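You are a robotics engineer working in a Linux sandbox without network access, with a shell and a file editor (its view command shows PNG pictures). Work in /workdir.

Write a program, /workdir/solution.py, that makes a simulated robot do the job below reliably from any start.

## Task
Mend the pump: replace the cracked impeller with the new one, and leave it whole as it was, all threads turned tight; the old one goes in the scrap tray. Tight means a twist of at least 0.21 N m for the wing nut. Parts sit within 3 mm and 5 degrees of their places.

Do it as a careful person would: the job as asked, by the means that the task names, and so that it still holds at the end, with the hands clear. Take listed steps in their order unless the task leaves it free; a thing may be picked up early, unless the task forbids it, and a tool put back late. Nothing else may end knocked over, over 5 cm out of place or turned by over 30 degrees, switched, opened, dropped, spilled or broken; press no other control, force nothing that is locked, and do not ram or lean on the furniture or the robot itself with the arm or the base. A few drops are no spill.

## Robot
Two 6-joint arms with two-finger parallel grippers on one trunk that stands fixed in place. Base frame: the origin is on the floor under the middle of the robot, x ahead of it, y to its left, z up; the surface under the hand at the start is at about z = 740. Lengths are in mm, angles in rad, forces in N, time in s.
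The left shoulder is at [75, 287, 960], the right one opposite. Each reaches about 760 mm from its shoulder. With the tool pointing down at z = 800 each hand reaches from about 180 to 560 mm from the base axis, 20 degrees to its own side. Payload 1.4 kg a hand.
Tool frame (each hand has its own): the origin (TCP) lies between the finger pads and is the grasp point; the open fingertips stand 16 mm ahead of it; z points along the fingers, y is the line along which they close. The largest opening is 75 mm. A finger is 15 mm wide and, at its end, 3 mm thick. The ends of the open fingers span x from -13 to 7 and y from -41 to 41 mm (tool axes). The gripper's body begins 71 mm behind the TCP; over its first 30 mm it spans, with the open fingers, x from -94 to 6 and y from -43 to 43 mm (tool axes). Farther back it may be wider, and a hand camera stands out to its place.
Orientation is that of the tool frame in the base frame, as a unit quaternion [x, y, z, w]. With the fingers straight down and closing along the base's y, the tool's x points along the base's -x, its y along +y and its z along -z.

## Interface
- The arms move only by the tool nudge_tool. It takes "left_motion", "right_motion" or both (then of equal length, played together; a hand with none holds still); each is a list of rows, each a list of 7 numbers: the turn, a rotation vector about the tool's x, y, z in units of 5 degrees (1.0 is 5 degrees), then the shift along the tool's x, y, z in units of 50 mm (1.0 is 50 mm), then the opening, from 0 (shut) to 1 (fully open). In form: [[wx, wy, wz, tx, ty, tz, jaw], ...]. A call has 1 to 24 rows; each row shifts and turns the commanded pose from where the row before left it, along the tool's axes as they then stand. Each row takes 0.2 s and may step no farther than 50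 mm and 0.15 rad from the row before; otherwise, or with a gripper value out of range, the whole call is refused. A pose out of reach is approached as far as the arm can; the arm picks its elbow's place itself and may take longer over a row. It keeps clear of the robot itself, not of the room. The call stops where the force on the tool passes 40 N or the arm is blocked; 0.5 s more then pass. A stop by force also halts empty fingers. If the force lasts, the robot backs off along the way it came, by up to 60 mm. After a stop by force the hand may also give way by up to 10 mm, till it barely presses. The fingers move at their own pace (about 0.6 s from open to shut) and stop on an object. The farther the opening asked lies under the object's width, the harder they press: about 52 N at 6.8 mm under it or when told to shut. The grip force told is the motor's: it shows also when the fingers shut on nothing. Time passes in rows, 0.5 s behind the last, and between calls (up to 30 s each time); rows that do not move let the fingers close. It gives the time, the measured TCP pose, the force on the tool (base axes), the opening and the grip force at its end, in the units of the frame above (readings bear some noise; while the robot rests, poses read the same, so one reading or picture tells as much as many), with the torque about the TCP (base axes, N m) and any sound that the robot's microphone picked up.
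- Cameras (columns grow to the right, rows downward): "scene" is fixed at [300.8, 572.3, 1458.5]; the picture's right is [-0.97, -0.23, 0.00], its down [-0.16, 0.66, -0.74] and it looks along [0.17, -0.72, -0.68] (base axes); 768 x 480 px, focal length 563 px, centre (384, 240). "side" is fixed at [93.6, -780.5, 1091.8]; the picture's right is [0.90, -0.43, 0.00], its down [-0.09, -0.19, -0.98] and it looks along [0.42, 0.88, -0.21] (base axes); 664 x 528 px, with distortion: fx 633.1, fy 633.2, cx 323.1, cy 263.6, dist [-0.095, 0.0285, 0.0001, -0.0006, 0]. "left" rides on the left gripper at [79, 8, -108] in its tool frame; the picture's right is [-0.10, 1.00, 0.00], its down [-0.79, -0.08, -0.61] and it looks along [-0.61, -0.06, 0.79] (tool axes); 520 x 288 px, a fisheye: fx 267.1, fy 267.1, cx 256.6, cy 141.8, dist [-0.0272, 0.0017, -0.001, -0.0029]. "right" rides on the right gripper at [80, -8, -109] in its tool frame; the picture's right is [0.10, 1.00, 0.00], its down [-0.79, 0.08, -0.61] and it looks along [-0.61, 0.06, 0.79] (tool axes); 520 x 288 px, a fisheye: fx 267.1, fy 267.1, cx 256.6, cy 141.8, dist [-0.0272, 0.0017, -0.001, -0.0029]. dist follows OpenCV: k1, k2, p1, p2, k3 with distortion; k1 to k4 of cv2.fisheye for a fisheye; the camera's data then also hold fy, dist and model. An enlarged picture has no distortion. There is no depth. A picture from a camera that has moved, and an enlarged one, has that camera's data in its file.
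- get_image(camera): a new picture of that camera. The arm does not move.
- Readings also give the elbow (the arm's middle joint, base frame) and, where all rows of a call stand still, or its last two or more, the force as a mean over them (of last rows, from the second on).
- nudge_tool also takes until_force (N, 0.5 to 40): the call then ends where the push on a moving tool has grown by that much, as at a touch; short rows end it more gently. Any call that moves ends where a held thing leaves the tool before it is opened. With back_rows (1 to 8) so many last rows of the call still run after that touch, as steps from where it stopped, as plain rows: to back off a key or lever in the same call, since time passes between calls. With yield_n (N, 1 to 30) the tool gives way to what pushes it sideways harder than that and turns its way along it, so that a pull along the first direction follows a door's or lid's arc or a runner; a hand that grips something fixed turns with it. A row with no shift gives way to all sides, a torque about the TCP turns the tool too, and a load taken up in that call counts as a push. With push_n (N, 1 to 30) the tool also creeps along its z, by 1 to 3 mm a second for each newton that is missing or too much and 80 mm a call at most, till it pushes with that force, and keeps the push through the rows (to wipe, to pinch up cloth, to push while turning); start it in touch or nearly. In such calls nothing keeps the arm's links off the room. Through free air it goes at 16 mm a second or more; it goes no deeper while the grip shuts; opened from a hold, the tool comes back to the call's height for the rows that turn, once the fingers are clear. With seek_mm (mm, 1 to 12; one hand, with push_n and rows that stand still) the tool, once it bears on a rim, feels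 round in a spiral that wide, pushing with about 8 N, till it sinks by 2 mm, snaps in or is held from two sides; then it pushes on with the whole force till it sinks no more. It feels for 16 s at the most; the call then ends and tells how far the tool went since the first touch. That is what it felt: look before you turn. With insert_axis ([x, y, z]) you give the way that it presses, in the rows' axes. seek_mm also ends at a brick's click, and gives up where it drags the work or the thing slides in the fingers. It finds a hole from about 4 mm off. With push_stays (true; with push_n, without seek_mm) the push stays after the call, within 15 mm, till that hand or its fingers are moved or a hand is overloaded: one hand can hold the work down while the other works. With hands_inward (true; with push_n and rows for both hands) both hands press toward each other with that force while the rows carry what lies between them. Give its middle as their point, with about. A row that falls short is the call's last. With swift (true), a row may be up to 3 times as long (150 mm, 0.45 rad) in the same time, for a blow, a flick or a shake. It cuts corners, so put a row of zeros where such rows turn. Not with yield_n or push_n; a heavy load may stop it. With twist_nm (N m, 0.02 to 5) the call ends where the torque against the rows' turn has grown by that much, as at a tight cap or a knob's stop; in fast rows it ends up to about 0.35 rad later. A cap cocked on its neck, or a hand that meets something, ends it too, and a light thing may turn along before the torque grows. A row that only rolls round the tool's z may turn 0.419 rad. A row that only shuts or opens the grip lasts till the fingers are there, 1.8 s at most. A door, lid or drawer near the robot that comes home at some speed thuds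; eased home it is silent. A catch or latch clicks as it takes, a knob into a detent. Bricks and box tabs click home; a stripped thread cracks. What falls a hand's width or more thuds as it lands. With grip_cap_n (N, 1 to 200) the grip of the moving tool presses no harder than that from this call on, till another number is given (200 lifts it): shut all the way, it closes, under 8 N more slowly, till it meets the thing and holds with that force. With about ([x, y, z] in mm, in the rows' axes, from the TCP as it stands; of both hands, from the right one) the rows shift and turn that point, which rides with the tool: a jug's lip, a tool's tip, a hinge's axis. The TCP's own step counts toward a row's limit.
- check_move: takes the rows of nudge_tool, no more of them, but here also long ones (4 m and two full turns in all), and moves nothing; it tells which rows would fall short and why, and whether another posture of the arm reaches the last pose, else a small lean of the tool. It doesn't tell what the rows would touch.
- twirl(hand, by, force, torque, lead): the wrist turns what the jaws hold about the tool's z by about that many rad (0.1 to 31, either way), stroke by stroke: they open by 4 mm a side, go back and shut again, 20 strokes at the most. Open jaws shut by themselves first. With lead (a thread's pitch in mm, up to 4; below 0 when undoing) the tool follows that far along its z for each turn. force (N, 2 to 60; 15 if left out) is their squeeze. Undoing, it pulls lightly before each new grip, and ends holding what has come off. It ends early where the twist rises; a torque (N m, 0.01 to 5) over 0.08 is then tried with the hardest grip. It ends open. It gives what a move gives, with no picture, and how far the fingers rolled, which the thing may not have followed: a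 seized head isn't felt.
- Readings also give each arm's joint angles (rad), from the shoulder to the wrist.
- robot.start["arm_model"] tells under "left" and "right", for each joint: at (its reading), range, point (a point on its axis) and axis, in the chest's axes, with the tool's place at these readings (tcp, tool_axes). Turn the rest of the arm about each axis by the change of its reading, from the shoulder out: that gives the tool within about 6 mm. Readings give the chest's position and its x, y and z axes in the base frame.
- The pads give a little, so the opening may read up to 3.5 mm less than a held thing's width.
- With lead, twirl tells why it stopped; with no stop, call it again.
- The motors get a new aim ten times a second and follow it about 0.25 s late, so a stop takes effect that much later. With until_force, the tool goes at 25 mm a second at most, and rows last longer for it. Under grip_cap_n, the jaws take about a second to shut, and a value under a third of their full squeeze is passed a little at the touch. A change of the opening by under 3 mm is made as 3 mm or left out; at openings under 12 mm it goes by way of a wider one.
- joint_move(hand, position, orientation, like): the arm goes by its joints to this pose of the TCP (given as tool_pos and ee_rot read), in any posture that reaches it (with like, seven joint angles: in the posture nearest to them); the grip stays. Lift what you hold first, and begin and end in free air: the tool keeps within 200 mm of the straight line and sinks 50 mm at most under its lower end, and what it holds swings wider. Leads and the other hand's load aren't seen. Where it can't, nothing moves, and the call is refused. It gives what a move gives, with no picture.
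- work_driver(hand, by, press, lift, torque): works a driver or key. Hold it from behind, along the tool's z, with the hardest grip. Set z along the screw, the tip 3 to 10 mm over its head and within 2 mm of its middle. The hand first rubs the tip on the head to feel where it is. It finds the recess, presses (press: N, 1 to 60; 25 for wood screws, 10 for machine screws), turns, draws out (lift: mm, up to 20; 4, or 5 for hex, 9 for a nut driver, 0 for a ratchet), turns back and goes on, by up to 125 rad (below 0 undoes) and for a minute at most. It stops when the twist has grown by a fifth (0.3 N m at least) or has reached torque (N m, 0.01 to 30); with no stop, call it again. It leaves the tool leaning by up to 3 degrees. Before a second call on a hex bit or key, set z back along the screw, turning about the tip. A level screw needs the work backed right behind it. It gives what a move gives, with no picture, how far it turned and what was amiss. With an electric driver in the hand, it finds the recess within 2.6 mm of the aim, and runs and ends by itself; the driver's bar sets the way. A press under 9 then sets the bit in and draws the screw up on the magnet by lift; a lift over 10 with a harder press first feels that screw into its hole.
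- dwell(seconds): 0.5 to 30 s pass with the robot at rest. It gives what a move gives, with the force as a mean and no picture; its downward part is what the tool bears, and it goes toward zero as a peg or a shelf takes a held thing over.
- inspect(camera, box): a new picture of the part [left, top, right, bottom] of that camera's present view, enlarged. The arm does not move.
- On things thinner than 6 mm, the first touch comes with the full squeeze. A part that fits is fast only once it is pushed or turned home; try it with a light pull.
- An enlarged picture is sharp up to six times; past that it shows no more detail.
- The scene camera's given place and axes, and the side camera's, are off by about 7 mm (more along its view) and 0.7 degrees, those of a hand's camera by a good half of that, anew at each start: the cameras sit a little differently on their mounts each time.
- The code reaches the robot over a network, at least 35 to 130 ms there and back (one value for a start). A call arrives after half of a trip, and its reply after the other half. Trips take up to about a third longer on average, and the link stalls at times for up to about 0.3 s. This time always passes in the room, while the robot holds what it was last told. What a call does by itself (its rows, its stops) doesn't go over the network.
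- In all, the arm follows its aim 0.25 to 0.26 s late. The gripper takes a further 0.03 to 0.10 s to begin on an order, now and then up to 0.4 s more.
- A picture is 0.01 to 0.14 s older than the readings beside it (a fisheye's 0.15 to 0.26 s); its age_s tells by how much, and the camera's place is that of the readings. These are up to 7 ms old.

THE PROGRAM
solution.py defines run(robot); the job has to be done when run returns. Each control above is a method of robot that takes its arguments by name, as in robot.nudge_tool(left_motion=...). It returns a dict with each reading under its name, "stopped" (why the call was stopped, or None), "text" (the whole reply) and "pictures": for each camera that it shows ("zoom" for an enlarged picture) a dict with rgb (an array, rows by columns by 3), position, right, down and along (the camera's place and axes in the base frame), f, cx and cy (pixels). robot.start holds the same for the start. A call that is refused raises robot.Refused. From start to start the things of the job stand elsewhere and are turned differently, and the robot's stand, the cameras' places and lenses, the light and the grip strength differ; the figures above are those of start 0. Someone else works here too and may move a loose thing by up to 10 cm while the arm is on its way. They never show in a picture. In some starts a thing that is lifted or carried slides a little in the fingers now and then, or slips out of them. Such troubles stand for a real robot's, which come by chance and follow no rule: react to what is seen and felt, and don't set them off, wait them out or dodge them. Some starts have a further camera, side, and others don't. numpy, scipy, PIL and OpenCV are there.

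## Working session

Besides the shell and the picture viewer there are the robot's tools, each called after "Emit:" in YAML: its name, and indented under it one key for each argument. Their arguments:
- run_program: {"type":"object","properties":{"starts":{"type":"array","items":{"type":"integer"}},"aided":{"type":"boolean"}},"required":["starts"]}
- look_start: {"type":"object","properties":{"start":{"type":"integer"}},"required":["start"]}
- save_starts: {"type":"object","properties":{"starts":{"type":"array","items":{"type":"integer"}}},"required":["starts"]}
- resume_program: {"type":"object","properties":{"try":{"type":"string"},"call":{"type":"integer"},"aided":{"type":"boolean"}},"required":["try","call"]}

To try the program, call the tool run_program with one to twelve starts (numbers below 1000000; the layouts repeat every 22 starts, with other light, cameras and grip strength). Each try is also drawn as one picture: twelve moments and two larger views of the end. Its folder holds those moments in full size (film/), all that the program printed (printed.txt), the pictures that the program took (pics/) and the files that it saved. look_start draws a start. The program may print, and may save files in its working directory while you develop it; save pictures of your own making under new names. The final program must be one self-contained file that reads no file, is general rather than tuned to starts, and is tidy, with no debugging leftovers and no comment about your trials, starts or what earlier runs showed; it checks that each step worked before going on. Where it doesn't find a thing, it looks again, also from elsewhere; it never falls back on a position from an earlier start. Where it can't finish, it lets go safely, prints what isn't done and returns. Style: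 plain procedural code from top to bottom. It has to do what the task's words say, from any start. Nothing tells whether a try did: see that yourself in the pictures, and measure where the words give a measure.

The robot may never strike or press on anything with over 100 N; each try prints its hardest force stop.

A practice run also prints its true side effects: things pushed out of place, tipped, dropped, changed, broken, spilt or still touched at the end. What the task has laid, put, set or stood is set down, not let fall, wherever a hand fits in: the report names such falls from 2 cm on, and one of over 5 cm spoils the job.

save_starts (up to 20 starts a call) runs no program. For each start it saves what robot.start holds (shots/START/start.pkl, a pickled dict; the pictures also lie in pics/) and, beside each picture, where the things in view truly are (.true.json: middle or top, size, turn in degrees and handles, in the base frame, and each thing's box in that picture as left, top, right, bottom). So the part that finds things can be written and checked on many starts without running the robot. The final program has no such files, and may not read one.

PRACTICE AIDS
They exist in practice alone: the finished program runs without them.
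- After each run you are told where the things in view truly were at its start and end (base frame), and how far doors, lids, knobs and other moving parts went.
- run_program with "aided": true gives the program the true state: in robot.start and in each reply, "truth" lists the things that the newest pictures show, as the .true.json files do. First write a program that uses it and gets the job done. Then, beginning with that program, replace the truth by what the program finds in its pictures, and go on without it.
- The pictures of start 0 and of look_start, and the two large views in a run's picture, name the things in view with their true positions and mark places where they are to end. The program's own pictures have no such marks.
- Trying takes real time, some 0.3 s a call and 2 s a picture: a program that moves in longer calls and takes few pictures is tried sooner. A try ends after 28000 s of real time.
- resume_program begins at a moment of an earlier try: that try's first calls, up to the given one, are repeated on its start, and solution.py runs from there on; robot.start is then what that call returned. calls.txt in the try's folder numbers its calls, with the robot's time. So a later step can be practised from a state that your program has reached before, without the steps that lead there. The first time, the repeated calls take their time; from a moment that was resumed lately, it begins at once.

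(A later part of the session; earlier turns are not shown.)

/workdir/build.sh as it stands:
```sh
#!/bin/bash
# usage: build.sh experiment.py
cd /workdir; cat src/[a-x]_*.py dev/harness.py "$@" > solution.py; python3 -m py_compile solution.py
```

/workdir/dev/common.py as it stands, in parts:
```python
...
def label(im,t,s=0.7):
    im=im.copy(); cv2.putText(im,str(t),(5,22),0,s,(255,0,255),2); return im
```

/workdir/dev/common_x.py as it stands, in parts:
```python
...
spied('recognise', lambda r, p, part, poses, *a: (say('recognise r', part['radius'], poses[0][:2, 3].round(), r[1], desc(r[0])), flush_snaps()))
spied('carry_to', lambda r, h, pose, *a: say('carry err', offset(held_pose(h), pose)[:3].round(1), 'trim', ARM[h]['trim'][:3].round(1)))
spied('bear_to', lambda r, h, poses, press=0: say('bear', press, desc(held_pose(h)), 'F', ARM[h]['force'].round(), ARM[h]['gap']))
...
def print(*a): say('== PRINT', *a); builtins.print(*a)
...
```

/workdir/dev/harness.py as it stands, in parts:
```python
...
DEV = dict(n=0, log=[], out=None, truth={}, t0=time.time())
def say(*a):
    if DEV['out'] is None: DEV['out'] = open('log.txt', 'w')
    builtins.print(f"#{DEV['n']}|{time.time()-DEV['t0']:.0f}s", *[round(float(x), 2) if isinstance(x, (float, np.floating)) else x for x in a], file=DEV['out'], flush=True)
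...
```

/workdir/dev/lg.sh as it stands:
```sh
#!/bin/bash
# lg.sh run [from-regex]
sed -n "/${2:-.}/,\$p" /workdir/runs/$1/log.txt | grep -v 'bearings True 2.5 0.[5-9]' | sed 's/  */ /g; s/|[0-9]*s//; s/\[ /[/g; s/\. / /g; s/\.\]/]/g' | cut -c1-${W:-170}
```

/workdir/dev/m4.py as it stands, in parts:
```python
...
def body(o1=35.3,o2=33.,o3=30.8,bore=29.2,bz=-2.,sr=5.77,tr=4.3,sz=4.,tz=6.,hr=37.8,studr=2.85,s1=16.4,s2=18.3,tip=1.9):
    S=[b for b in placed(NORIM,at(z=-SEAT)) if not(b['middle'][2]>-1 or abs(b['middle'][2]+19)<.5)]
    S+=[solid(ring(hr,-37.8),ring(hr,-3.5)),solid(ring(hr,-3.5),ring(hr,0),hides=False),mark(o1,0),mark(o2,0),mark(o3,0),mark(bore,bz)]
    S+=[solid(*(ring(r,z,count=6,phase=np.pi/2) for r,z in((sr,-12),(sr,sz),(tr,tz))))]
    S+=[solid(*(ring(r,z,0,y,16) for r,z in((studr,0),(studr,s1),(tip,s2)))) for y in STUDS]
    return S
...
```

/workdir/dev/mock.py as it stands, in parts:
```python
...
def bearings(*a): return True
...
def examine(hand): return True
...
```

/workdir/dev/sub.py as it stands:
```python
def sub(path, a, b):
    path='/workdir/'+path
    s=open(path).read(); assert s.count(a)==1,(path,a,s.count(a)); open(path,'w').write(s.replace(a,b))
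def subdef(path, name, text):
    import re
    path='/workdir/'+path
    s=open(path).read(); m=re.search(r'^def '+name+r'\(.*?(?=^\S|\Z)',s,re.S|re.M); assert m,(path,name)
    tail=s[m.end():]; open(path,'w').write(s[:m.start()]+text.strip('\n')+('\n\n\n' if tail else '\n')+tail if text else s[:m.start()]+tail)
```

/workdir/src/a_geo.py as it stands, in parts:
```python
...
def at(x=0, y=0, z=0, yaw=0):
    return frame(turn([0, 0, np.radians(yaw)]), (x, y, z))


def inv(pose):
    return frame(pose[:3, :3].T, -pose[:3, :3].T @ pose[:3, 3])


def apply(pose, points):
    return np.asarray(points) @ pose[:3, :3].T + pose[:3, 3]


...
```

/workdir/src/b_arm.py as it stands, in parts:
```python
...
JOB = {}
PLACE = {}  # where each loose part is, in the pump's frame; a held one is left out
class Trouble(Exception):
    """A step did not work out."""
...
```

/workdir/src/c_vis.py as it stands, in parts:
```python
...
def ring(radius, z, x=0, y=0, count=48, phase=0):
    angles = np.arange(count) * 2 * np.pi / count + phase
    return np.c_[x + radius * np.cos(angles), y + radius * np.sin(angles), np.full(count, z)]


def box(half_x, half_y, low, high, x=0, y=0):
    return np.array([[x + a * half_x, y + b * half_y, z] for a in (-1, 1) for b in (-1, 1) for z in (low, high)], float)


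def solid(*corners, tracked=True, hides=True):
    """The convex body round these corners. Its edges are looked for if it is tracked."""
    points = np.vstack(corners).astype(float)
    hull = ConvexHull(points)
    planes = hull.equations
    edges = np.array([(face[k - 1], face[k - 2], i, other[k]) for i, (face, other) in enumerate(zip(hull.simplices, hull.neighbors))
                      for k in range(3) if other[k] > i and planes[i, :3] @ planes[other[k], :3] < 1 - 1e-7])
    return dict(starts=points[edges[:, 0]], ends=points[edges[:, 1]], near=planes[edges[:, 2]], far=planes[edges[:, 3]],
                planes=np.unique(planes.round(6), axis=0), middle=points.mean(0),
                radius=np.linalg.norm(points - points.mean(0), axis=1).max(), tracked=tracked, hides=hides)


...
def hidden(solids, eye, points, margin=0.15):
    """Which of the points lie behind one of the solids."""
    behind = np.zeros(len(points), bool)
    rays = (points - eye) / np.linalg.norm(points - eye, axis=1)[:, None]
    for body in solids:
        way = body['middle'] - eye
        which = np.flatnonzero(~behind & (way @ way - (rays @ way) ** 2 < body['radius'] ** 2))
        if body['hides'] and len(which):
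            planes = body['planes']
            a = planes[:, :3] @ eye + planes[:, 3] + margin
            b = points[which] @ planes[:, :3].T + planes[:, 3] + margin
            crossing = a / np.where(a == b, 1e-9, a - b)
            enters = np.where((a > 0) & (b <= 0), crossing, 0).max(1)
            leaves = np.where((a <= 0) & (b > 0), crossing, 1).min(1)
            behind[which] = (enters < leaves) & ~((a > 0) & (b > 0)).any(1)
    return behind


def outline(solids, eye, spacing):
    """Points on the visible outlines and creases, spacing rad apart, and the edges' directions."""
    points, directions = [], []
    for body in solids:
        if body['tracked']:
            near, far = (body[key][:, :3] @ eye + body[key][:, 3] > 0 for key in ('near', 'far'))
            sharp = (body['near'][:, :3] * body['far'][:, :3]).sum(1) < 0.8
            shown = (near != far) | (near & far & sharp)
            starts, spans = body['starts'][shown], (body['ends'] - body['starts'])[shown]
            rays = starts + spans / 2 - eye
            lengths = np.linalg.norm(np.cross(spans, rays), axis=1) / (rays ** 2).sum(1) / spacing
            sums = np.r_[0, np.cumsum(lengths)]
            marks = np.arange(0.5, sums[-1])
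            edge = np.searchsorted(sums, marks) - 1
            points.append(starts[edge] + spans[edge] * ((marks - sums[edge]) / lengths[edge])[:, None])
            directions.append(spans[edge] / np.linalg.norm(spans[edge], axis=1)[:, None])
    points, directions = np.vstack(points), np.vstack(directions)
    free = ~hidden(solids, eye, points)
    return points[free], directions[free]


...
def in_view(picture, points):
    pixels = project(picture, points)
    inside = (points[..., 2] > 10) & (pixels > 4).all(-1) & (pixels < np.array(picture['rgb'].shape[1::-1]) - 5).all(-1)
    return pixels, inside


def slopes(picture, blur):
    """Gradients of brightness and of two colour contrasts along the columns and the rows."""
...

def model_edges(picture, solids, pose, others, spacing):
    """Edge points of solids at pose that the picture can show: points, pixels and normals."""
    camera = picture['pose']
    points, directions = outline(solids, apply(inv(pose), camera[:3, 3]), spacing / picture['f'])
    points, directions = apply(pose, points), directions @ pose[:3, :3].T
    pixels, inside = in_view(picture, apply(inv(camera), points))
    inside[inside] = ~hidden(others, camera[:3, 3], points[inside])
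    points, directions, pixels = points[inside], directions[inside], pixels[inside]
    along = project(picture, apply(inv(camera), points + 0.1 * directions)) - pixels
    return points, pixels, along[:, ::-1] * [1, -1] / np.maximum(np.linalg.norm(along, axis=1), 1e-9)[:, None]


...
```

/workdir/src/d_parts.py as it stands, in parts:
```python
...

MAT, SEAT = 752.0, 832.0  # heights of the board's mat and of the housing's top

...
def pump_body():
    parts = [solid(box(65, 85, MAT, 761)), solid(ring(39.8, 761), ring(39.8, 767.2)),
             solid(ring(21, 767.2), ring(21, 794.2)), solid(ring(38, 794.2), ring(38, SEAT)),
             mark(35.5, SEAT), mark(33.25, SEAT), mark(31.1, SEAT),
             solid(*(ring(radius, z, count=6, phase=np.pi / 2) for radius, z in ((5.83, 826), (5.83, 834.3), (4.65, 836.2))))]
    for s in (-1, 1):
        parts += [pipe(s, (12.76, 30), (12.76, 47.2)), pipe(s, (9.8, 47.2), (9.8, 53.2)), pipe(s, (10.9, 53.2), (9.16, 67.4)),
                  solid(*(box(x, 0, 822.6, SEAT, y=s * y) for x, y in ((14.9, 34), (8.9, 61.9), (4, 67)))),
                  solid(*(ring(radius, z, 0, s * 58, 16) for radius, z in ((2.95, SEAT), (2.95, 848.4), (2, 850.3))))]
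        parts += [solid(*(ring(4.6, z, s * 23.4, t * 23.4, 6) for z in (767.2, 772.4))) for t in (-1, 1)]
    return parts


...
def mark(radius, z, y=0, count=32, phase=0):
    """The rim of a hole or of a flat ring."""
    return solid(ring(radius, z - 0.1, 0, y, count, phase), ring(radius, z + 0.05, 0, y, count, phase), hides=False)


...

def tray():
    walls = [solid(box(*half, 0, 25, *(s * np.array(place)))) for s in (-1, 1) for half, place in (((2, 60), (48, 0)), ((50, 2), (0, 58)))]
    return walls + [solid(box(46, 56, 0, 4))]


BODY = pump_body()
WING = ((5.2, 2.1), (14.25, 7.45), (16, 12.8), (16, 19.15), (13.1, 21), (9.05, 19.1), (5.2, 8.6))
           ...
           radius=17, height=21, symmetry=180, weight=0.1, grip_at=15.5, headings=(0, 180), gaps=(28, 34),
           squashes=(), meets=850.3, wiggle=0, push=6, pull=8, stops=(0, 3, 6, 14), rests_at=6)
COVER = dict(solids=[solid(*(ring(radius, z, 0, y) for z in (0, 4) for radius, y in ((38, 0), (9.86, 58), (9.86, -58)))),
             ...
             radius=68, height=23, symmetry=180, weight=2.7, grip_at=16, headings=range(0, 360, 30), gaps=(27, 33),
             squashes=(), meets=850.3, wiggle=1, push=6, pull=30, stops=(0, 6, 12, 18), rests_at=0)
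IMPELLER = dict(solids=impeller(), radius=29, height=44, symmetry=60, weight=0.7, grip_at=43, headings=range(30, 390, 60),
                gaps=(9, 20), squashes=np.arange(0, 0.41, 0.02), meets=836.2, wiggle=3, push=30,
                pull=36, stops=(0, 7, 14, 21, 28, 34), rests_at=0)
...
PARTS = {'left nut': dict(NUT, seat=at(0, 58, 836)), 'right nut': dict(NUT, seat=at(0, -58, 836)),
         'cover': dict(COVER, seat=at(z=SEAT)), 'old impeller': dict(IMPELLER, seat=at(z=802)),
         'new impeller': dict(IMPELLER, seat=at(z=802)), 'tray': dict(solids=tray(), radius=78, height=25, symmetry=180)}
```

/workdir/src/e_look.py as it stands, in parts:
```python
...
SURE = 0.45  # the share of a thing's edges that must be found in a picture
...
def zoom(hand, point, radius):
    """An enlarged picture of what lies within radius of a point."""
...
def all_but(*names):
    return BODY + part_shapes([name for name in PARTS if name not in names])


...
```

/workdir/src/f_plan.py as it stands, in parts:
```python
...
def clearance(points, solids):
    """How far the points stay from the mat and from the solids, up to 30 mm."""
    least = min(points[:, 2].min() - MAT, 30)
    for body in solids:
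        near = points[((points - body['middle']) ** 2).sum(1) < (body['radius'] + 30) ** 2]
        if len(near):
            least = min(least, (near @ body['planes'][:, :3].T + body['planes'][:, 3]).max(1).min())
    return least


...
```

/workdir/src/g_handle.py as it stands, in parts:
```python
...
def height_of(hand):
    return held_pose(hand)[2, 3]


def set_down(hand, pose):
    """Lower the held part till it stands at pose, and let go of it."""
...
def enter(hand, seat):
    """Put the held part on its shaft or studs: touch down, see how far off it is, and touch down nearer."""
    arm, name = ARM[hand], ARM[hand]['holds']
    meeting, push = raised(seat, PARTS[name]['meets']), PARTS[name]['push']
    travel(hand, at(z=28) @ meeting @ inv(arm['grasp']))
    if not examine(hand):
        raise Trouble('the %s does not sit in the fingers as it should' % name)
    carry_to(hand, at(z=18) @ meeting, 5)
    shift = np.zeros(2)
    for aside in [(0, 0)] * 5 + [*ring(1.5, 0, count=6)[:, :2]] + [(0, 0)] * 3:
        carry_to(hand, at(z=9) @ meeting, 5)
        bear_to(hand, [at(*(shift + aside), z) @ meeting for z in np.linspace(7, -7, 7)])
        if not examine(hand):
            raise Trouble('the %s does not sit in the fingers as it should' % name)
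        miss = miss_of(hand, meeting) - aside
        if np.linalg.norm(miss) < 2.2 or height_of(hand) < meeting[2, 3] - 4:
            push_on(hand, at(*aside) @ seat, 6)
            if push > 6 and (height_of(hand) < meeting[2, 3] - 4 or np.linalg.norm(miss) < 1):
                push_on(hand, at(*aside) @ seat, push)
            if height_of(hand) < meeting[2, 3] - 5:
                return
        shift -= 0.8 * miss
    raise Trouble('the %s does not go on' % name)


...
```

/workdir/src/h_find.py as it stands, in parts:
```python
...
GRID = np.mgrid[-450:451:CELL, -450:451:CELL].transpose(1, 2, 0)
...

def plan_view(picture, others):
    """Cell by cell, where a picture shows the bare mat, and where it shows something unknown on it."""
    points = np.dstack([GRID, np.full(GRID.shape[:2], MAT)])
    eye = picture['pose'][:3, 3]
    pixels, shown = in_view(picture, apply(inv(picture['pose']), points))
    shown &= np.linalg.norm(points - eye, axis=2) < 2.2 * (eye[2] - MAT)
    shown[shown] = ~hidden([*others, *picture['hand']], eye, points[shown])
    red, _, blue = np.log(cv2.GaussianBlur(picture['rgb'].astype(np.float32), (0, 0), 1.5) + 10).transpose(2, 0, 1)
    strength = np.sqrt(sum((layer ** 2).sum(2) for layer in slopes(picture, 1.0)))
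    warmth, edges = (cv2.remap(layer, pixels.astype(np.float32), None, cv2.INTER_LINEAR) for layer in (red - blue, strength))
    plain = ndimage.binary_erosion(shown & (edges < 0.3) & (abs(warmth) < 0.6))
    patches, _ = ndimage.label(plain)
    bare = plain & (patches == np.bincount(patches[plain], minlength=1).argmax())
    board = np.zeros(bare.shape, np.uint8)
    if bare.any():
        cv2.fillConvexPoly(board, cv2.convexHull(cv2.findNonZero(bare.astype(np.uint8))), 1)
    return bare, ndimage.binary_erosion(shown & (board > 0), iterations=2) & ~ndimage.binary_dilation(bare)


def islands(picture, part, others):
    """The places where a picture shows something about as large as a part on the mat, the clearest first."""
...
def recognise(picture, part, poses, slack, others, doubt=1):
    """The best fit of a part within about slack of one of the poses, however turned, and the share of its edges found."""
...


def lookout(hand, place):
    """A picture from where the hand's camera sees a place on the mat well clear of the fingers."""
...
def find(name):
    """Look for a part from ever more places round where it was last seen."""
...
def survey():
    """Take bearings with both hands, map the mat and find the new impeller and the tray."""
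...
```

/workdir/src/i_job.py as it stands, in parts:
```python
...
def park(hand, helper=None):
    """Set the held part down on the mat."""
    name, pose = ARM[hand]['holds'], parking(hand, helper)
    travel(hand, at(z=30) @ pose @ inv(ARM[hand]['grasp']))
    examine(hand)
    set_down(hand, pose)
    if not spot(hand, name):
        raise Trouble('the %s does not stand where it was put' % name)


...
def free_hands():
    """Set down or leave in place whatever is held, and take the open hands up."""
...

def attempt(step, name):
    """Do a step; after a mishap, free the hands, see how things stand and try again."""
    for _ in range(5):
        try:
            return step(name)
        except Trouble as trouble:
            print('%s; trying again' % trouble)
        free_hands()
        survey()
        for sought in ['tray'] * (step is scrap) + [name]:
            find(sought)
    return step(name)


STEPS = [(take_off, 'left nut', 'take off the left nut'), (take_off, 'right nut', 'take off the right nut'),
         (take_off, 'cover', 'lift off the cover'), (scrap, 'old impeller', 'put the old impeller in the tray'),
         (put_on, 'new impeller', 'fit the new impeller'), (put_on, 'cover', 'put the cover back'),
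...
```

```bash
cd /workdir/dev; cat > ed1.py <<'E'
from sub import *
sub('src/c_vis.py','''def solid(*corners, tracked=True, hides=True):
    """The convex body round these corners. Its edges are looked for if it is tracked."""''','''def solid(*corners, outlined=True, creased=True, filled=True):
    """The convex body round these corners. Its outline and its creases may show; if it is filled, it hides things and is in their way."""''')
sub('src/c_vis.py','tracked=tracked, hides=hides)','outlined=outlined, creased=creased, filled=filled)')
sub('src/c_vis.py',"if body['hides'] and","if body['filled'] and")
sub('src/c_vis.py',"if body['tracked']:","if body['outlined']:")
sub('src/c_vis.py',"sharp = (body['near'][:, :3] * body['far'][:, :3]).sum(1) < 0.8","sharp = body['creased'] & ((body['near'][:, :3] * body['far'][:, :3]).sum(1) < 0.8)")
sub('src/c_vis.py','def model_edges(','''def warmth(picture, pixels):
    """How much redder than blue a picture is at these pixels, as a logarithm."""
    red, _, blue = np.log(cv2.GaussianBlur(picture['rgb'].astype(np.float32), (0, 0), 1.5) + 10).transpose(2, 0, 1)
    return ndimage.map_coordinates(red - blue, [pixels[..., 1], pixels[..., 0]], order=1)


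def model_edges(''')
sub('src/d_parts.py','phase), hides=False)','phase), filled=False)')
subdef('src/d_parts.py','tray','''
def tray():
    walls = [solid(box(*half, 0, 25, *(s * np.array(place))), outlined=False) for s in (-1, 1) for half, place in (((1, 54), (48, 0)), ((44, 1), (0, 58)))]
    corners = [ring(8, z, a * 41.8, b * 51.8, 12) for z in (0.6, 24.4) for a in (-1, 1) for b in (-1, 1)]
    return walls + [solid(box(44, 54, 0, 4), outlined=False), solid(*corners, creased=False, filled=False)]
''')
sub('src/d_parts.py',"squashes=(), meets=850.3, wiggle=0,","warmth=(-0.4, 0.6), squashes=(), meets=850.3, wiggle=0,")
sub('src/d_parts.py',"squashes=(), meets=850.3, wiggle=1,","warmth=(0.5, 9), squashes=(), meets=850.3, wiggle=1,")
sub('src/d_parts.py',"'old impeller': dict(IMPELLER, seat=at(z=802))","'old impeller': dict(IMPELLER, seat=at(z=802), warmth=(-0.25, 0.8))")
sub('src/d_parts.py',"'new impeller': dict(IMPELLER, seat=at(z=802)), 'tray': dict(solids=tray(), radius=78, height=25, symmetry=180)","'new impeller': dict(IMPELLER, seat=at(z=802), warmth=(-9, -0.25)),\n         'tray': dict(solids=tray(), radius=78, height=25, symmetry=180, warmth=(0.6, 9))")
sub('src/f_plan.py',"        if len(near):\n","        if len(near) and body['filled']:\n")
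sub('src/g_handle.py',"if push > 6 and (height_of(hand) < meeting[2, 3] - 4 or np.linalg.norm(miss) < 1):","if push > 6 and height_of(hand) < meeting[2, 3] - 3:")
subdef('src/h_find.py','plan_view','''
def ground(places):
    """The height of what a thing would rest on at these places: the mat, the pump's base plate or the tray's floor."""
    heights = np.where((abs(places) < (65, 85)).all(-1), PLATE, MAT)
    if 'tray' in PLACE:
        inside = (abs((places - PLACE['tray'][:2, 3]) @ PLACE['tray'][:2, :2]) < (48, 58)).all(-1)
        heights = np.where(inside, MAT + 4, heights)
    return heights


def plan_view(picture, others):
    """Cell by cell, where a picture shows the bare mat, and where it shows something unknown on the board."""
    heights = ground(GRID) if others else np.full(GRID.shape[:2], MAT)
    points = np.dstack([GRID, heights + 0.5])
    eye = picture['pose'][:3, 3]
    pixels, shown = in_view(picture, apply(inv(picture['pose']), points))
    shown &= np.linalg.norm(points - eye, axis=2) < 2.2 * (eye[2] - MAT)
    shown[shown] = ~hidden([*others, *picture['hand']], eye, points[shown])
    strength = np.sqrt(sum((layer ** 2).sum(2) for layer in slopes(picture, 1.0)))
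    smooth = shown & (cv2.remap(strength, pixels.astype(np.float32), None, cv2.INTER_LINEAR) < 0.3)
    plain = ndimage.binary_erosion(smooth & (heights == MAT) & (abs(warmth(picture, pixels)) < 0.6))
    patches, _ = ndimage.label(plain)
    bare = plain & (patches == np.bincount(patches[plain], minlength=1).argmax())
    board = np.uint8(heights > MAT)
    if bare.any():
        cv2.fillConvexPoly(board, cv2.convexHull(cv2.findNonZero(np.uint8(bare) | board)), 1)
    clear = bare | ndimage.binary_erosion(smooth & (heights > MAT), iterations=2)
    steps = ndimage.morphological_gradient(heights, 3) > 0
    return bare, ndimage.binary_erosion(shown & (board > 0), iterations=2) & ~ndimage.binary_dilation(clear) & ~steps
''')
sub('src/d_parts.py',"MAT, SEAT = 752.0, 832.0  # heights of the board's mat and of the housing's top","MAT, PLATE, SEAT = 752.0, 761.0, 832.0  # heights of the board's mat, the pump's base plate and the housing's top")
sub('src/d_parts.py',"MAT, 761)), solid(ring(39.8, 761)","MAT, PLATE)), solid(ring(39.8, PLATE)")
subdef('src/h_find.py','scan','''
def plausible(picture, name, pose):
    """Whether a part at pose would be clear of all else, and the picture shows its colour there."""
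    part, others = PARTS[name], all_but(name)
    middles = apply(pose, [body['middle'] for body in part['solids'] if body['filled']])
    pixels, shown = in_view(picture, apply(inv(picture['pose']), middles))
    shown &= ~hidden([*others, *picture['hand']], picture['pose'][:3, 3], middles)
    return shown.mean() > 0.4 and clearance(middles + [0, 0, 5], others) > -1 and \\
        part['warmth'][0] < np.median(warmth(picture, pixels[shown])) < part['warmth'][1]


def scan(hand, place, names):
    """Look over the mat round a place: note where it is bare, and where those of the named parts are that are missing."""
    picture = lookout(hand, place)
    bearings([picture], 4)
    for name in names:
        part = PARTS[name]
        for island in [] if name in PLACE else islands(picture, part, all_but(name)):
            close = zoom(hand, [*island, MAT + part['height'] / 2], 1.4 * part['radius'] + 20)
            pose, share = recognise(close, part, [at(*island, ground(island))], 0.25 * part['radius'] + 2, all_but(name))
            if share > SURE and plausible(close, name, pose):
                PLACE[name] = pose
                break
    JOB['bare'] |= plan_view(picture, all_but())[0]
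''')
subdef('src/i_job.py','attempt','''
def attempt(step, name):
    """Do a step; after a mishap, free the hands, see how things stand and try again."""
    for count in range(6):
        try:
            if count:
                free_hands()
                if count > 1:
                    survey()
                for sought in ['tray'] * (step is scrap) + [name]:
                    find(sought)
            return step(name)
        except Trouble as trouble:
            print('Mishap: %s.' % trouble)
    raise Trouble('too many mishaps with the %s' % name)
''')
sub('src/i_job.py',"    examine(hand)\n    set_down(hand, pose)\n    if not spot","    examine(hand)\n    set_down(hand, pose)\n    if not spot")
E
python3 ed1.py; cat f3.py; cat >> common_x.py <<'E'
E
sed -i "s/^spied('carry_to'/spied('plausible', lambda r, p, n, pose: say('plausible', n, r, np.median(warmth(p, project(p, apply(inv(p['pose']) @ pose, [b['middle'] for b in PARTS[n]['solids'] if b['filled']]))))))\nspied('carry_to'/" common_x.py; python3 f3.py 3 2>&1 | tail -20; python3 mock.py 0 14
```

```text
import sys, os, glob, types
sys.path.insert(0, '/workdir/dev')
from common import load
for f in sorted(glob.glob('/workdir/src/[a-x]_*.py')): exec(compile(open(f).read(), f, 'exec'))
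exec(open('/workdir/dev/harness.py').read())
def snap(h, w=None): return aim_picture(dict(d['pictures'][h], blur=.8, of=h, q=ARM[h]['q'], gap=ARM[h]['gap']))
def travel(*a): pass
exec(open('/workdir/dev/common_x.py').read())
def checkpoint(n): pass
os.chdir('/tmp/mock'); DEV['out'] = sys.stdout
d, T = load(int(sys.argv[1])); set_up(types.SimpleNamespace(start=d)); PLACE.update({name: PARTS[name]['seat'] for name in (*NUTS, 'cover', 'old impeller')})
survey(); find('left nut')
#0|8s recognise r 95 [  53. -201.] 0.22 [  86.8 -213.7  747.2] yaw -0.1 tilt 1.3
#0|9s recognise r 95 [-64. 141.] 0.16 [-85.4  99.8 751.1] yaw 90.2 tilt 1.0
#0|9s bearings True 8 0.62 [ 2.31 -2.79 -8.79 -1.5   2.44  0.43]
#0|9s travel left [-140.9  154.9 1010.5] yaw 1.0 tilt 1.4 err [  16.4 -316.6   20.5] 74.9
#0|9s travel right [-119.9 -160.1 1012.7] yaw 1.0 tilt 3.4 err [ -25.2 -104.1   47.7] 74.9
#0|10s bearings True 4 0.65 [ 0.26  0.24 -0.52 -0.05  0.08 -0.04]
#0|10s travel left [-140.9  154.9 1010.5] yaw 1.0 tilt 1.4 err [  16.4 -316.6   20.5] 74.9
#0|10s travel right [-120.  -160.3 1012.8] yaw 1.0 tilt 3.4 err [-14.3  40.5  47.8] 74.9
#0|10s bearings True 4 0.64 [ 0.22  0.2  -0.37 -0.03  0.06 -0.02]
#0|10s == survey [('tray', '[  71.  -235.8  751.5] yaw 0.4 tilt 0.4', ''), ('new impeller', '[-45.1 181.9 749.8] yaw 25.1 tilt 0.8', '')]
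#0|10s travel left [-140.9  154.9 1010.5] yaw 1.0 tilt 1.4 err [  16.4 -316.6   20.5] 74.9
#0|10s travel right [-120.1 -160.4 1012.9] yaw 1.0 tilt 3.4 err [ -32.5 -151.8   47.9] 74.9
#0|10s bearings True 4 0.63 [ 0.16  0.13 -0.27 -0.03  0.05 -0.01]
#0|10s recognise r 17 [-83. 158.] 0.58 [-65.4 191.6 756. ] yaw 139.7 tilt 0.5
#0|10s plausible left nut False -0.58
#0|11s recognise r 17 [  46. -165.] 0.35 [  25.1 -187.6  747.3] yaw -6.7 tilt 1.2
#0|11s recognise r 17 [ 66. 152.] 0.41 [ 66.3 152.6 752. ] yaw -0.0 tilt 0.0
#0|11s recognise r 17 [ 113. -162.] 0.22 [  96.8 -173.   752.1] yaw 84.9 tilt 1.5
#0|12s bearings True 2.5 0.63 [ 0.13  0.13 -0.23 -0.01  0.03 -0.  ]
#0|12s recognise r 17 [ 0. 58.] 0.54 [ -4.7  57.1 826.7] yaw 121.0 tilt 1.2
0 [455. -50.] calls 462 t 758 cpu 10 room 0.14 bad None []
     | [-60. 135. | [ -90. -120. | cover right/15.0 | [ -90. -285. | old impeller right/15.0 | new impeller left/25.0 | cover right/15.0 | left nut left/15.0 | right nut right/15.0
14 [505. 100.] calls 456 t 742 cpu 11 room 0.05 bad None []
     | [-105. 75. | [-105. -60. | cover left/15.0 | [ -90. -165. | old impeller right/35.0 | new impeller left/15.0 | cover left/25.0 | left nut left/15.0 | right nut left/25.0
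```

```bash
cd /workdir; cat > dev/x_short.py <<'E'
class Abort(Exception): pass
_fh = free_hands
def free_hands():
    DEV['mishaps'] = DEV.get('mishaps', 0) + 1
    if DEV['mishaps'] == 4: raise Abort()
    _fh()
_find = find
def find(name):
    try: _find(name)
    except Trouble as e:
        if 'nowhere' in str(e): say('== PRINT', e); raise Abort()
        raise
_run = run
def run(robot):
    try: _run(robot)
    except Abort: say('== aborted')
E
./build.sh dev/common_x.py dev/x_short.py
```

```text
(no output)
```

Emit:
run_program:
  starts: [7,9,10,11,12,13,16,17,18,19,20,21]
  aided: true

```text
start 7: the program ran to its end; ended at 1030 s after 793 calls; force stops 0; side effects: none; picture: runs/026_start7/film.png
truly, at the start (base frame, mm): new impeller middle [447.0, 199.0, 774.0], turned -63.0 degrees; pump cover middle [405.0, -50.0, 843.0], turned -90.0 degrees; wing nut middle [405.0, 8.0, 846.0], turned -90.0 degrees; wing nut middle [405.0, -108.0, 846.0], turned -90.0 degrees; scrap tray top [475.0, -280.0, 756.0], turned -90.0 degrees; pump body middle [405.0, -50.0, 801.0], turned -90.0 degrees; pump work board middle [405.0, -50.0, 750.0], turned -90.0 degrees; scrap tray middle [475.0, -280.0, 764.0], turned -90.0 degrees
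truly, at the end (base frame, mm): new impeller middle [405.0, -50.0, 824.0], turned -90.0 degrees; pump cover middle [405.0, -51.0, 843.0], turned -90.0 degrees; wing nut middle [405.0, 8.0, 846.0], turned -105.0 degrees; wing nut middle [405.0, -108.0, 847.0], turned -68.0 degrees; cracked impeller middle [475.0, -277.0, 778.0], turned -90.0 degrees; scrap tray top [475.0, -280.0, 756.0], turned -90.0 degrees; scrap tray middle [475.0, -280.0, 764.0], turned -90.0 degrees; pump body middle [405.0, -50.0, 801.0], turned -90.0 degrees; pump work board middle [405.0, -50.0, 750.0], turned -90.0 degrees
Mishap: the cover slipped out of the fingers.

start 9: the program ran to its end; ended at 982 s after 761 calls; force stops 0; side effects: none; picture: runs/026_start9/film.png
truly, at the start (base frame, mm): new impeller middle [482.0, 141.0, 774.0], turned -107.0 degrees; pump cover middle [455.0, 0.0, 843.0], turned -90.0 degrees; wing nut middle [455.0, 58.0, 846.0], turned -90.0 degrees; wing nut middle [455.0, -58.0, 846.0], turned -90.0 degrees; scrap tray top [525.0, -230.0, 756.0], turned -90.0 degrees; pump body middle [455.0, 0.0, 801.0], turned -90.0 degrees; pump work board middle [455.0, 0.0, 750.0], turned -90.0 degrees; scrap tray middle [525.0, -230.0, 764.0], turned -90.0 degrees
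truly, at the end (base frame, mm): new impeller middle [455.0, 0.0, 824.0], turned -90.0 degrees; pump cover middle [455.0, 0.0, 843.0], turned -90.0 degrees; wing nut middle [455.0, 58.0, 846.0], turned 16.0 degrees; wing nut middle [455.0, -58.0, 847.0], turned 105.0 degrees; cracked impeller middle [528.0, -230.0, 778.0], turned -90.0 degrees; scrap tray top [525.0, -230.0, 756.0], turned -90.0 degrees; scrap tray middle [525.0, -230.0, 764.0], turned -90.0 degrees
Mishap: the new impeller has not gone home.
Mishap: the cover slipped out of the fingers.

start 10: the program ran to its end; ended at 1043 s after 769 calls; force stops 0; side effects: none; picture: runs/026_start10/film.png
truly, at the start (base frame, mm): new impeller middle [376.0, 70.0, 774.0], turned 35.0 degrees; pump cover middle [405.0, -100.0, 843.0], turned -90.0 degrees; wing nut middle [405.0, -42.0, 846.0], turned -90.0 degrees; wing nut middle [405.0, -158.0, 846.0], turned -90.0 degrees; scrap tray top [475.0, -330.0, 756.0], turned -90.0 degrees; pump body middle [405.0, -100.0, 801.0], turned -90.0 degrees; pump work board middle [405.0, -100.0, 750.0], turned -90.0 degrees; scrap tray middle [475.0, -330.0, 764.0], turned -90.0 degrees
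truly, at the end (base frame, mm): new impeller middle [405.0, -100.0, 824.0], turned 30.0 degrees; pump cover middle [405.0, -99.0, 843.0], turned -90.0 degrees; wing nut middle [405.0, -42.0, 846.0], turned 73.0 degrees; wing nut middle [405.0, -158.0, 847.0], turned -69.0 degrees; cracked impeller middle [476.0, -330.0, 778.0], turned -90.0 degrees; scrap tray top [475.0, -330.0, 756.0], turned -90.0 degrees; scrap tray middle [475.0, -330.0, 764.0], turned -90.0 degrees; pump body middle [405.0, -100.0, 801.0], turned -90.0 degrees; pump work board middle [405.0, -100.0, 750.0], turned -90.0 degrees

start 11: the program ran to its end; ended at 1103 s after 812 calls; force stops 0; side effects: none; picture: runs/026_start11/film.png
truly, at the start (base frame, mm): new impeller middle [398.0, 177.0, 774.0], turned -143.0 degrees; pump cover middle [455.0, 0.0, 843.0], turned -90.0 degrees; wing nut middle [455.0, 58.0, 846.0], turned -90.0 degrees; wing nut middle [455.0, -58.0, 846.0], turned -90.0 degrees; scrap tray top [525.0, -230.0, 756.0], turned -90.0 degrees; pump body middle [455.0, 0.0, 801.0], turned -90.0 degrees; pump work board middle [455.0, 0.0, 750.0], turned -90.0 degrees; scrap tray middle [525.0, -230.0, 764.0], turned -90.0 degrees
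truly, at the end (base frame, mm): new impeller middle [455.0, 0.0, 824.0], turned -150.0 degrees; pump cover middle [455.0, 0.0, 843.0], turned -90.0 degrees; wing nut middle [455.0, 58.0, 846.0], turned -3.0 degrees; wing nut middle [455.0, -58.0, 847.0], turned -53.0 degrees; cracked impeller middle [529.0, -230.0, 778.0], turned -91.0 degrees; scrap tray top [525.0, -230.0, 756.0], turned -90.0 degrees; scrap tray middle [525.0, -230.0, 764.0], turned -90.0 degrees

start 12: the program ran to its end; ended at 964 s after 750 calls; force stops 0; side effects: none; picture: runs/026_start12/film.png
truly, at the start (base frame, mm): new impeller middle [436.0, 183.0, 774.0], turned -125.0 degrees; pump cover middle [455.0, -50.0, 843.0], turned -90.0 degrees; wing nut middle [455.0, 8.0, 846.0], turned -90.0 degrees; wing nut middle [455.0, -108.0, 846.0], turned -90.0 degrees; scrap tray top [525.0, -280.0, 756.0], turned -90.0 degrees; pump body middle [455.0, -50.0, 801.0], turned -90.0 degrees; pump work board middle [455.0, -50.0, 750.0], turned -90.0 degrees; scrap tray middle [525.0, -280.0, 764.0], turned -90.0 degrees
truly, at the end (base frame, mm): new impeller middle [455.0, -50.0, 824.0], turned -150.0 degrees; pump cover middle [456.0, -50.0, 843.0], turned -90.0 degrees; wing nut middle [455.0, 8.0, 846.0], turned -107.0 degrees; wing nut middle [455.0, -108.0, 846.0], turned -95.0 degrees; cracked impeller middle [526.0, -280.0, 778.0], turned -90.0 degrees; scrap tray top [525.0, -280.0, 756.0], turned -90.0 degrees; scrap tray middle [525.0, -280.0, 764.0], turned -90.0 degrees; pump body middle [455.0, -50.0, 801.0], turned -90.0 degrees; pump work board middle [455.0, -50.0, 750.0], turned -90.0 degrees
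Mishap: the new impeller has not gone home.

start 13: the program ran to its end; ended at 992 s after 759 calls; force stops 0; side effects: none; picture: runs/026_start13/film.png
truly, at the start (base frame, mm): new impeller middle [381.0, 194.0, 774.0], turned 148.0 degrees; pump cover middle [405.0, 50.0, 843.0], turned -90.0 degrees; wing nut middle [405.0, 108.0, 846.0], turned -90.0 degrees; wing nut middle [405.0, -8.0, 846.0], turned -90.0 degrees; scrap tray top [475.0, -180.0, 756.0], turned -90.0 degrees; pump body middle [405.0, 50.0, 801.0], turned -90.0 degrees; pump work board middle [405.0, 50.0, 750.0], turned -90.0 degrees; scrap tray middle [475.0, -180.0, 764.0], turned -90.0 degrees
truly, at the end (base frame, mm): new impeller middle [405.0, 50.0, 824.0], turned 150.0 degrees; pump cover middle [405.0, 50.0, 843.0], turned -90.0 degrees; wing nut middle [405.0, 108.0, 846.0], turned -2.0 degrees; wing nut middle [405.0, -8.0, 847.0], turned -53.0 degrees; cracked impeller middle [475.0, -179.0, 778.0], turned -90.0 degrees; scrap tray top [475.0, -180.0, 756.0], turned -90.0 degrees; scrap tray middle [475.0, -180.0, 764.0], turned -90.0 degrees; pump body middle [405.0, 50.0, 801.0], turned -90.0 degrees; pump work board middle [405.0, 50.0, 750.0], turned -90.0 degrees
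Mishap: the new impeller is not where it was.

start 16: the program ran to its end; ended at 962 s after 698 calls; force stops 0; side effects: none; picture: runs/026_start16/film.png
truly, at the start (base frame, mm): new impeller middle [407.0, 134.0, 774.0], turned 178.0 degrees; pump cover middle [405.0, -50.0, 843.0], turned -90.0 degrees; wing nut middle [405.0, 8.0, 846.0], turned -90.0 degrees; wing nut middle [405.0, -108.0, 846.0], turned -90.0 degrees; scrap tray top [475.0, -280.0, 756.0], turned -90.0 degrees; pump body middle [405.0, -50.0, 801.0], turned -90.0 degrees; pump work board middle [405.0, -50.0, 750.0], turned -90.0 degrees; scrap tray middle [475.0, -280.0, 764.0], turned -90.0 degrees
truly, at the end (base frame, mm): new impeller middle [405.0, -50.0, 824.0], turned 150.0 degrees; pump cover middle [404.0, -50.0, 843.0], turned -90.0 degrees; wing nut middle [405.0, 8.0, 846.0], turned 161.0 degrees; wing nut middle [405.0, -108.0, 847.0], turned -67.0 degrees; cracked impeller middle [474.0, -276.0, 778.0], turned -90.0 degrees; scrap tray top [475.0, -280.0, 756.0], turned -90.0 degrees; scrap tray middle [475.0, -280.0, 764.0], turned -90.0 degrees; pump body middle [405.0, -50.0, 801.0], turned -90.0 degrees; pump work board middle [405.0, -50.0, 750.0], turned -90.0 degrees

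start 17: the program ran to its end; ended at 1313 s after 934 calls; force stops 0; side effects: none; picture: runs/026_start17/film.png
truly, at the start (base frame, mm): new impeller middle [432.0, 250.0, 774.0], turned 43.0 degrees; pump cover middle [455.0, 0.0, 843.0], turned -90.0 degrees; wing nut middle [455.0, 58.0, 846.0], turned -90.0 degrees; wing nut middle [455.0, -58.0, 846.0], turned -90.0 degrees; scrap tray top [525.0, -230.0, 756.0], turned -90.0 degrees; pump body middle [455.0, 0.0, 801.0], turned -90.0 degrees; pump work board middle [455.0, 0.0, 750.0], turned -90.0 degrees; scrap tray middle [525.0, -230.0, 764.0], turned -90.0 degrees
truly, at the end (base frame, mm): new impeller middle [455.0, 0.0, 824.0], turned 29.0 degrees; pump cover middle [455.0, -1.0, 843.0], turned -90.0 degrees; wing nut middle [455.0, 58.0, 846.0], turned 12.0 degrees; wing nut middle [455.0, -58.0, 847.0], turned -50.0 degrees; cracked impeller middle [525.0, -230.0, 778.0], turned -89.0 degrees; scrap tray top [525.0, -230.0, 756.0], turned -90.0 degrees; pump body middle [455.0, 0.0, 801.0], turned -90.0 degrees; pump work board middle [455.0, 0.0, 750.0], turned -90.0 degrees; scrap tray middle [525.0, -230.0, 764.0], turned -90.0 degrees; pump leaflet middle [750.0, 6.0, 873.0], turned -92.0 degrees; lamp work board middle [450.0, 0.0, 516.0], turned -90.0 degrees
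Mishap: the tray is not where it was.
Mishap: the old impeller is not where it was.
Mishap: the tray is not where it was.

start 18: the program ran to its end; ended at 1271 s after 939 calls; force stops 0; side effects: none; picture: runs/026_start18/film.png
truly, at the start (base frame, mm): new impeller middle [511.0, 269.0, 774.0], turned 45.0 degrees; pump cover middle [455.0, 0.0, 843.0], turned -90.0 degrees; wing nut middle [455.0, 58.0, 846.0], turned -90.0 degrees; wing nut middle [455.0, -58.0, 846.0], turned -90.0 degrees; scrap tray top [525.0, -230.0, 756.0], turned -90.0 degrees; pump body middle [455.0, 0.0, 801.0], turned -90.0 degrees; pump work board middle [455.0, 0.0, 750.0], turned -90.0 degrees; scrap tray middle [525.0, -230.0, 764.0], turned -90.0 degrees
truly, at the end (base frame, mm): new impeller middle [456.0, 0.0, 824.0], turned 30.0 degrees; pump cover middle [455.0, 0.0, 843.0], turned -90.0 degrees; wing nut middle [455.0, 58.0, 846.0], turned -3.0 degrees; wing nut middle [455.0, -58.0, 847.0], turned 106.0 degrees; cracked impeller middle [525.0, -229.0, 778.0], turned -90.0 degrees; scrap tray top [525.0, -230.0, 756.0], turned -90.0 degrees; scrap tray middle [525.0, -230.0, 764.0], turned -90.0 degrees
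Mishap: the new impeller does not go on.

start 19: the program ran to its end; ended at 1019 s after 787 calls; force stops 0; side effects: none; picture: runs/026_start19/film.png
truly, at the start (base frame, mm): new impeller middle [410.0, 329.0, 774.0], turned 129.0 degrees; pump cover middle [405.0, 50.0, 843.0], turned -90.0 degrees; wing nut middle [405.0, 108.0, 846.0], turned -90.0 degrees; wing nut middle [405.0, -8.0, 846.0], turned -90.0 degrees; scrap tray top [475.0, -180.0, 756.0], turned -90.0 degrees; pump body middle [405.0, 50.0, 801.0], turned -90.0 degrees; pump work board middle [405.0, 50.0, 750.0], turned -90.0 degrees; scrap tray middle [475.0, -180.0, 764.0], turned -90.0 degrees
truly, at the end (base frame, mm): new impeller middle [405.0, 50.0, 824.0], turned 150.0 degrees; pump cover middle [405.0, 50.0, 843.0], turned -89.0 degrees; wing nut middle [405.0, 108.0, 846.0], turned 21.0 degrees; wing nut middle [405.0, -8.0, 846.0], turned -57.0 degrees; cracked impeller middle [474.0, -181.0, 778.0], turned -119.0 degrees; scrap tray top [475.0, -180.0, 756.0], turned -90.0 degrees; scrap tray middle [475.0, -180.0, 764.0], turned -90.0 degrees; pump body middle [405.0, 50.0, 801.0], turned -90.0 degrees; pump work board middle [405.0, 50.0, 750.0], turned -90.0 degrees
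Mishap: something is in the way of the old impeller.

start 20: the program ran to its end; ended at 1048 s after 777 calls; force stops 0; side effects: none; picture: runs/026_start20/film.png
truly, at the start (base frame, mm): new impeller middle [438.0, 171.0, 774.0], turned -41.0 degrees; pump cover middle [455.0, 0.0, 843.0], turned -90.0 degrees; wing nut middle [455.0, 58.0, 846.0], turned -90.0 degrees; wing nut middle [455.0, -58.0, 846.0], turned -90.0 degrees; scrap tray top [525.0, -230.0, 756.0], turned -90.0 degrees; pump body middle [455.0, 0.0, 801.0], turned -90.0 degrees; pump work board middle [455.0, 0.0, 750.0], turned -90.0 degrees; scrap tray middle [525.0, -230.0, 764.0], turned -90.0 degrees
truly, at the end (base frame, mm): new impeller middle [455.0, 0.0, 824.0], turned -30.0 degrees; pump cover middle [455.0, -1.0, 843.0], turned -90.0 degrees; wing nut middle [455.0, 58.0, 846.0], turned -8.0 degrees; wing nut middle [455.0, -58.0, 847.0], turned 111.0 degrees; cracked impeller middle [526.0, -229.0, 778.0], turned -90.0 degrees; scrap tray top [525.0, -230.0, 756.0], turned -90.0 degrees; scrap tray middle [525.0, -230.0, 764.0], turned -90.0 degrees

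start 21: the program ran to its end; ended at 985 s after 728 calls; force stops 0; side effects: none; picture: runs/026_start21/film.png
truly, at the start (base frame, mm): new impeller middle [398.0, 93.0, 774.0], turned -139.0 degrees; pump cover middle [455.0, -100.0, 843.0], turned -90.0 degrees; wing nut middle [455.0, -42.0, 846.0], turned -90.0 degrees; wing nut middle [455.0, -158.0, 846.0], turned -90.0 degrees; scrap tray top [525.0, -330.0, 756.0], turned -90.0 degrees; pump body middle [455.0, -100.0, 801.0], turned -90.0 degrees; pump work board middle [455.0, -100.0, 750.0], turned -90.0 degrees; scrap tray middle [525.0, -330.0, 764.0], turned -90.0 degrees
truly, at the end (base frame, mm): new impeller middle [455.0, -100.0, 824.0], turned -150.0 degrees; pump cover middle [455.0, -100.0, 843.0], turned -90.0 degrees; wing nut middle [455.0, -42.0, 846.0], turned -105.0 degrees; wing nut middle [455.0, -158.0, 847.0], turned -71.0 degrees; cracked impeller middle [524.0, -329.0, 778.0], turned -90.0 degrees; scrap tray top [525.0, -330.0, 756.0], turned -90.0 degrees; scrap tray middle [525.0, -330.0, 764.0], turned -90.0 degrees; pump body middle [455.0, -100.0, 801.0], turned -90.0 degrees; pump work board middle [455.0, -100.0, 750.0], turned -90.0 degrees
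```

```bash
cd /workdir; for s in 7 9; do echo "--- $s"; W=215 dev/lg.sh 026_start$s | grep -B7 -A16 'slipped out of the fingers$' | grep -v 'bearings True'; done
```

```text
--- 7
#271 spot cover True 1 0.64 [0 0.1 831.8] yaw -0.1 tilt 0.1 [0.2 0.2 -0.3 0 -0 0.2] ('true', (array([0., 0., 843]), -90.0, 0, [832.0, 855.0]))
#274 pinch cover [-3.5 -2.9 854 ] yaw 29.8 tilt 14.9 F [-0.09 0.5 -0.1 ] T [-0.1 -0.01 -0.01] gap 30.3 57.6
#275 bear -2 [0 0.9 841.3] yaw -0.1 tilt 0.5 F [1 1 -3] 30.3
#276 bear -2 [0.1 -0.2 847.2] yaw -0.2 tilt 0.2 F [2 2 -2] 30.3
#277 bear -2 [0.6 -0.5 854.4] yaw -0.1 tilt 0.3 F [-1 -1 -2] 30.3
#277 parking (None,) [-90 -270 752] yaw -38.7 tilt 0.0
#279 nudge_tool right 6 t 357.7 [318.2, -320.0, 833.1] F [0.2, 0.2, 2.3] T [-0.04, 0.07, -0.03] gap 0.0 44.6 ['heard: thud', 'stopped in row 3 (right hand): the held thing left the tool; the commanded pose is now th
#279 !! play the cover slipped out of the fingers
#279 [-91.2 -273.1 836.8] yaw -9.0 tilt 15.9 F [0.21 0.19 2.3 ] T [-0.04 0.07 -0.03] gap 0.0 44.6
#279 == PRINT Mishap: the cover slipped out of the fingers.
#279 == free hands
#285 travel right [-134.3 -266.4 965.2] yaw -9.4 tilt 7.4 err [0.3 -0.4 0.2] 74.5
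#287 recognise r 68 [-91 -275] 0.69 [-88.6 -274.5 753.3] yaw 145.4 tilt 0.5
#287 plausible cover True 0.98
#287 == done take_off cover t None
#287 checkpoint 287
#287 way old impeller right [-3.2 -1.9 49.2] yaw 30.0 tilt 15.0
#289 travel right [-1.3 -4.4 906.6] yaw 29.6 tilt 15.3 err [2 -2.6 0.3] 32.5
#291 spot old impeller True 1 0.8 [-0.1 -0.1 802.2] yaw 0.1 tilt 0.0 [-0.1 -0.1 0.2 0 -0 0.1] ('true', (array([0., 0., 824]), -90.0, 0, [802.0, 846.0]))
#294 spot old impeller True 1 0.84 [-0.3 -0.1 802.3] yaw -0.0 tilt 0.1 [-0.1 -0 0.2 0 -0 -0.1] ('true', (array([0., 0., 824]), -90.0, 0, [802.0, 846.0]))
#297 pinch old impeller [-2.3 -1.9 852.7] yaw 30.0 tilt 15.4 F [-0.29 0.51 0.1 ] T [-0.05 -0.01 -0.01] gap 16.2 58.4
#298 bear -2 [-0.4 0.2 802.8] yaw 0.1 tilt 0.0 F [1 0 -7] 16.8
#299 bear -5 [-0.5 0.2 802.9] yaw 0.1 tilt 0.2 F [-6 -3 -10] 16.8
--- 9
#396 checkpoint 396
#396 way cover left [-3.2 1.9 22.2] yaw -30.0 tilt 15.0
#398 travel left [-6 270 830.2] yaw -4.6 tilt 14.5 err [-0.9 -0.3 -0.6] 44.9
#400 spot cover True 1 0.74 [-1.8 271.4 753.4] yaw 25.3 tilt 0.4 [-0.4 1.3 -0.1 0.1 -0.1 0.1] ('true', (array([-1., 268., 763]), -65.0, 0, [752.0, 775.0]))
#403 spot cover True 1 0.68 [-1.7 270.1 753.9] yaw 25.4 tilt 0.5 [0.1 -1.3 0.5 0 0.1 0.1] ('true', (array([-1., 268., 763]), -65.0, 0, [752.0, 775.0]))
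#406 pinch cover [-5.1 270.3 776.5] yaw -4.8 tilt 14.7 F [1.11 0.49 0.1 ] T [-0.18 0.03 0.05] gap 30.4 52.0
#407 nudge_tool left 19 t 530.5 [458.9, 269.6, 848.8] F [1.0, -0.9, -2.3] T [0.05, -0.02, 0.05] gap 0.0 35.1 ['stopped in row 5 (left hand): the held thing left the tool; the commanded pose is now the measured one']
#407 !! play the cover slipped out of the fingers
#407 [0.3 270.7 852.6] yaw -4.6 tilt 16.0 F [0.99 -0.91 -2.3 ] T [0.05 -0.02 0.05] gap 0.0 35.1
#407 == PRINT Mishap: the cover slipped out of the fingers.
#407 == free hands
#413 travel left [-103.9 279 968.7] yaw -4.4 tilt 16.8 err [1.5 -0 3.7] 75.0
#415 recognise r 68 [-9 271] 0.7 [-4.8 269.9 751 ] yaw 22.6 tilt 0.6
#415 plausible cover True 0.98
#415 way cover left [-3.2 1.9 22.2] yaw -30.0 tilt 15.0
#417 travel left [-10.4 271 828.9] yaw -7.2 tilt 15.1 err [-1.9 0.3 0.7] 44.9
#419 spot cover True 1 0.69 [-6.2 271.4 752.8] yaw 22.7 tilt 0.1 [-1.4 1.5 1.8 0.5 0 0 ] ('true', (array([-6., 268., 763]), -67.0, 0, [752.0, 775.0]))
#422 spot cover True 1 0.68 [-6.2 269.9 753.8] yaw 22.8 tilt 0.2 [-0 -1.5 1 0.3 0.1 0.1] ('true', (array([-6., 268., 763]), -67.0, 0, [752.0, 775.0]))
#427 pinch cover [-8.3 270.5 776.2] yaw -7.1 tilt 15.2 F [-0.69 1.01 -0.1 ] T [-0.13 -0.06 -0.03] gap 30.4 51.9
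#429 travel left [-1.7 0.9 904.3] yaw -30.2 tilt 15.5 err [0.2 -0.2 3.7] 30.4
#431 examine True 0.0 30.4 1 0.67 [-0.8 -0.8 881.5] yaw -0.6 tilt 0.5 [-0.8 0.5 -0.1 -0.1 -0.3 -0.3] ('true', (array([-1., -1., 893]), -90.0, 1, [880.0, 905.0]))
#432 carry err [-0.7 -0.5 -1.6] trim [1.5 0.2 -1.2]
#433 carry err [-0.1 0.8 -0.9] trim [1.5 -0.2 -0.8]
```

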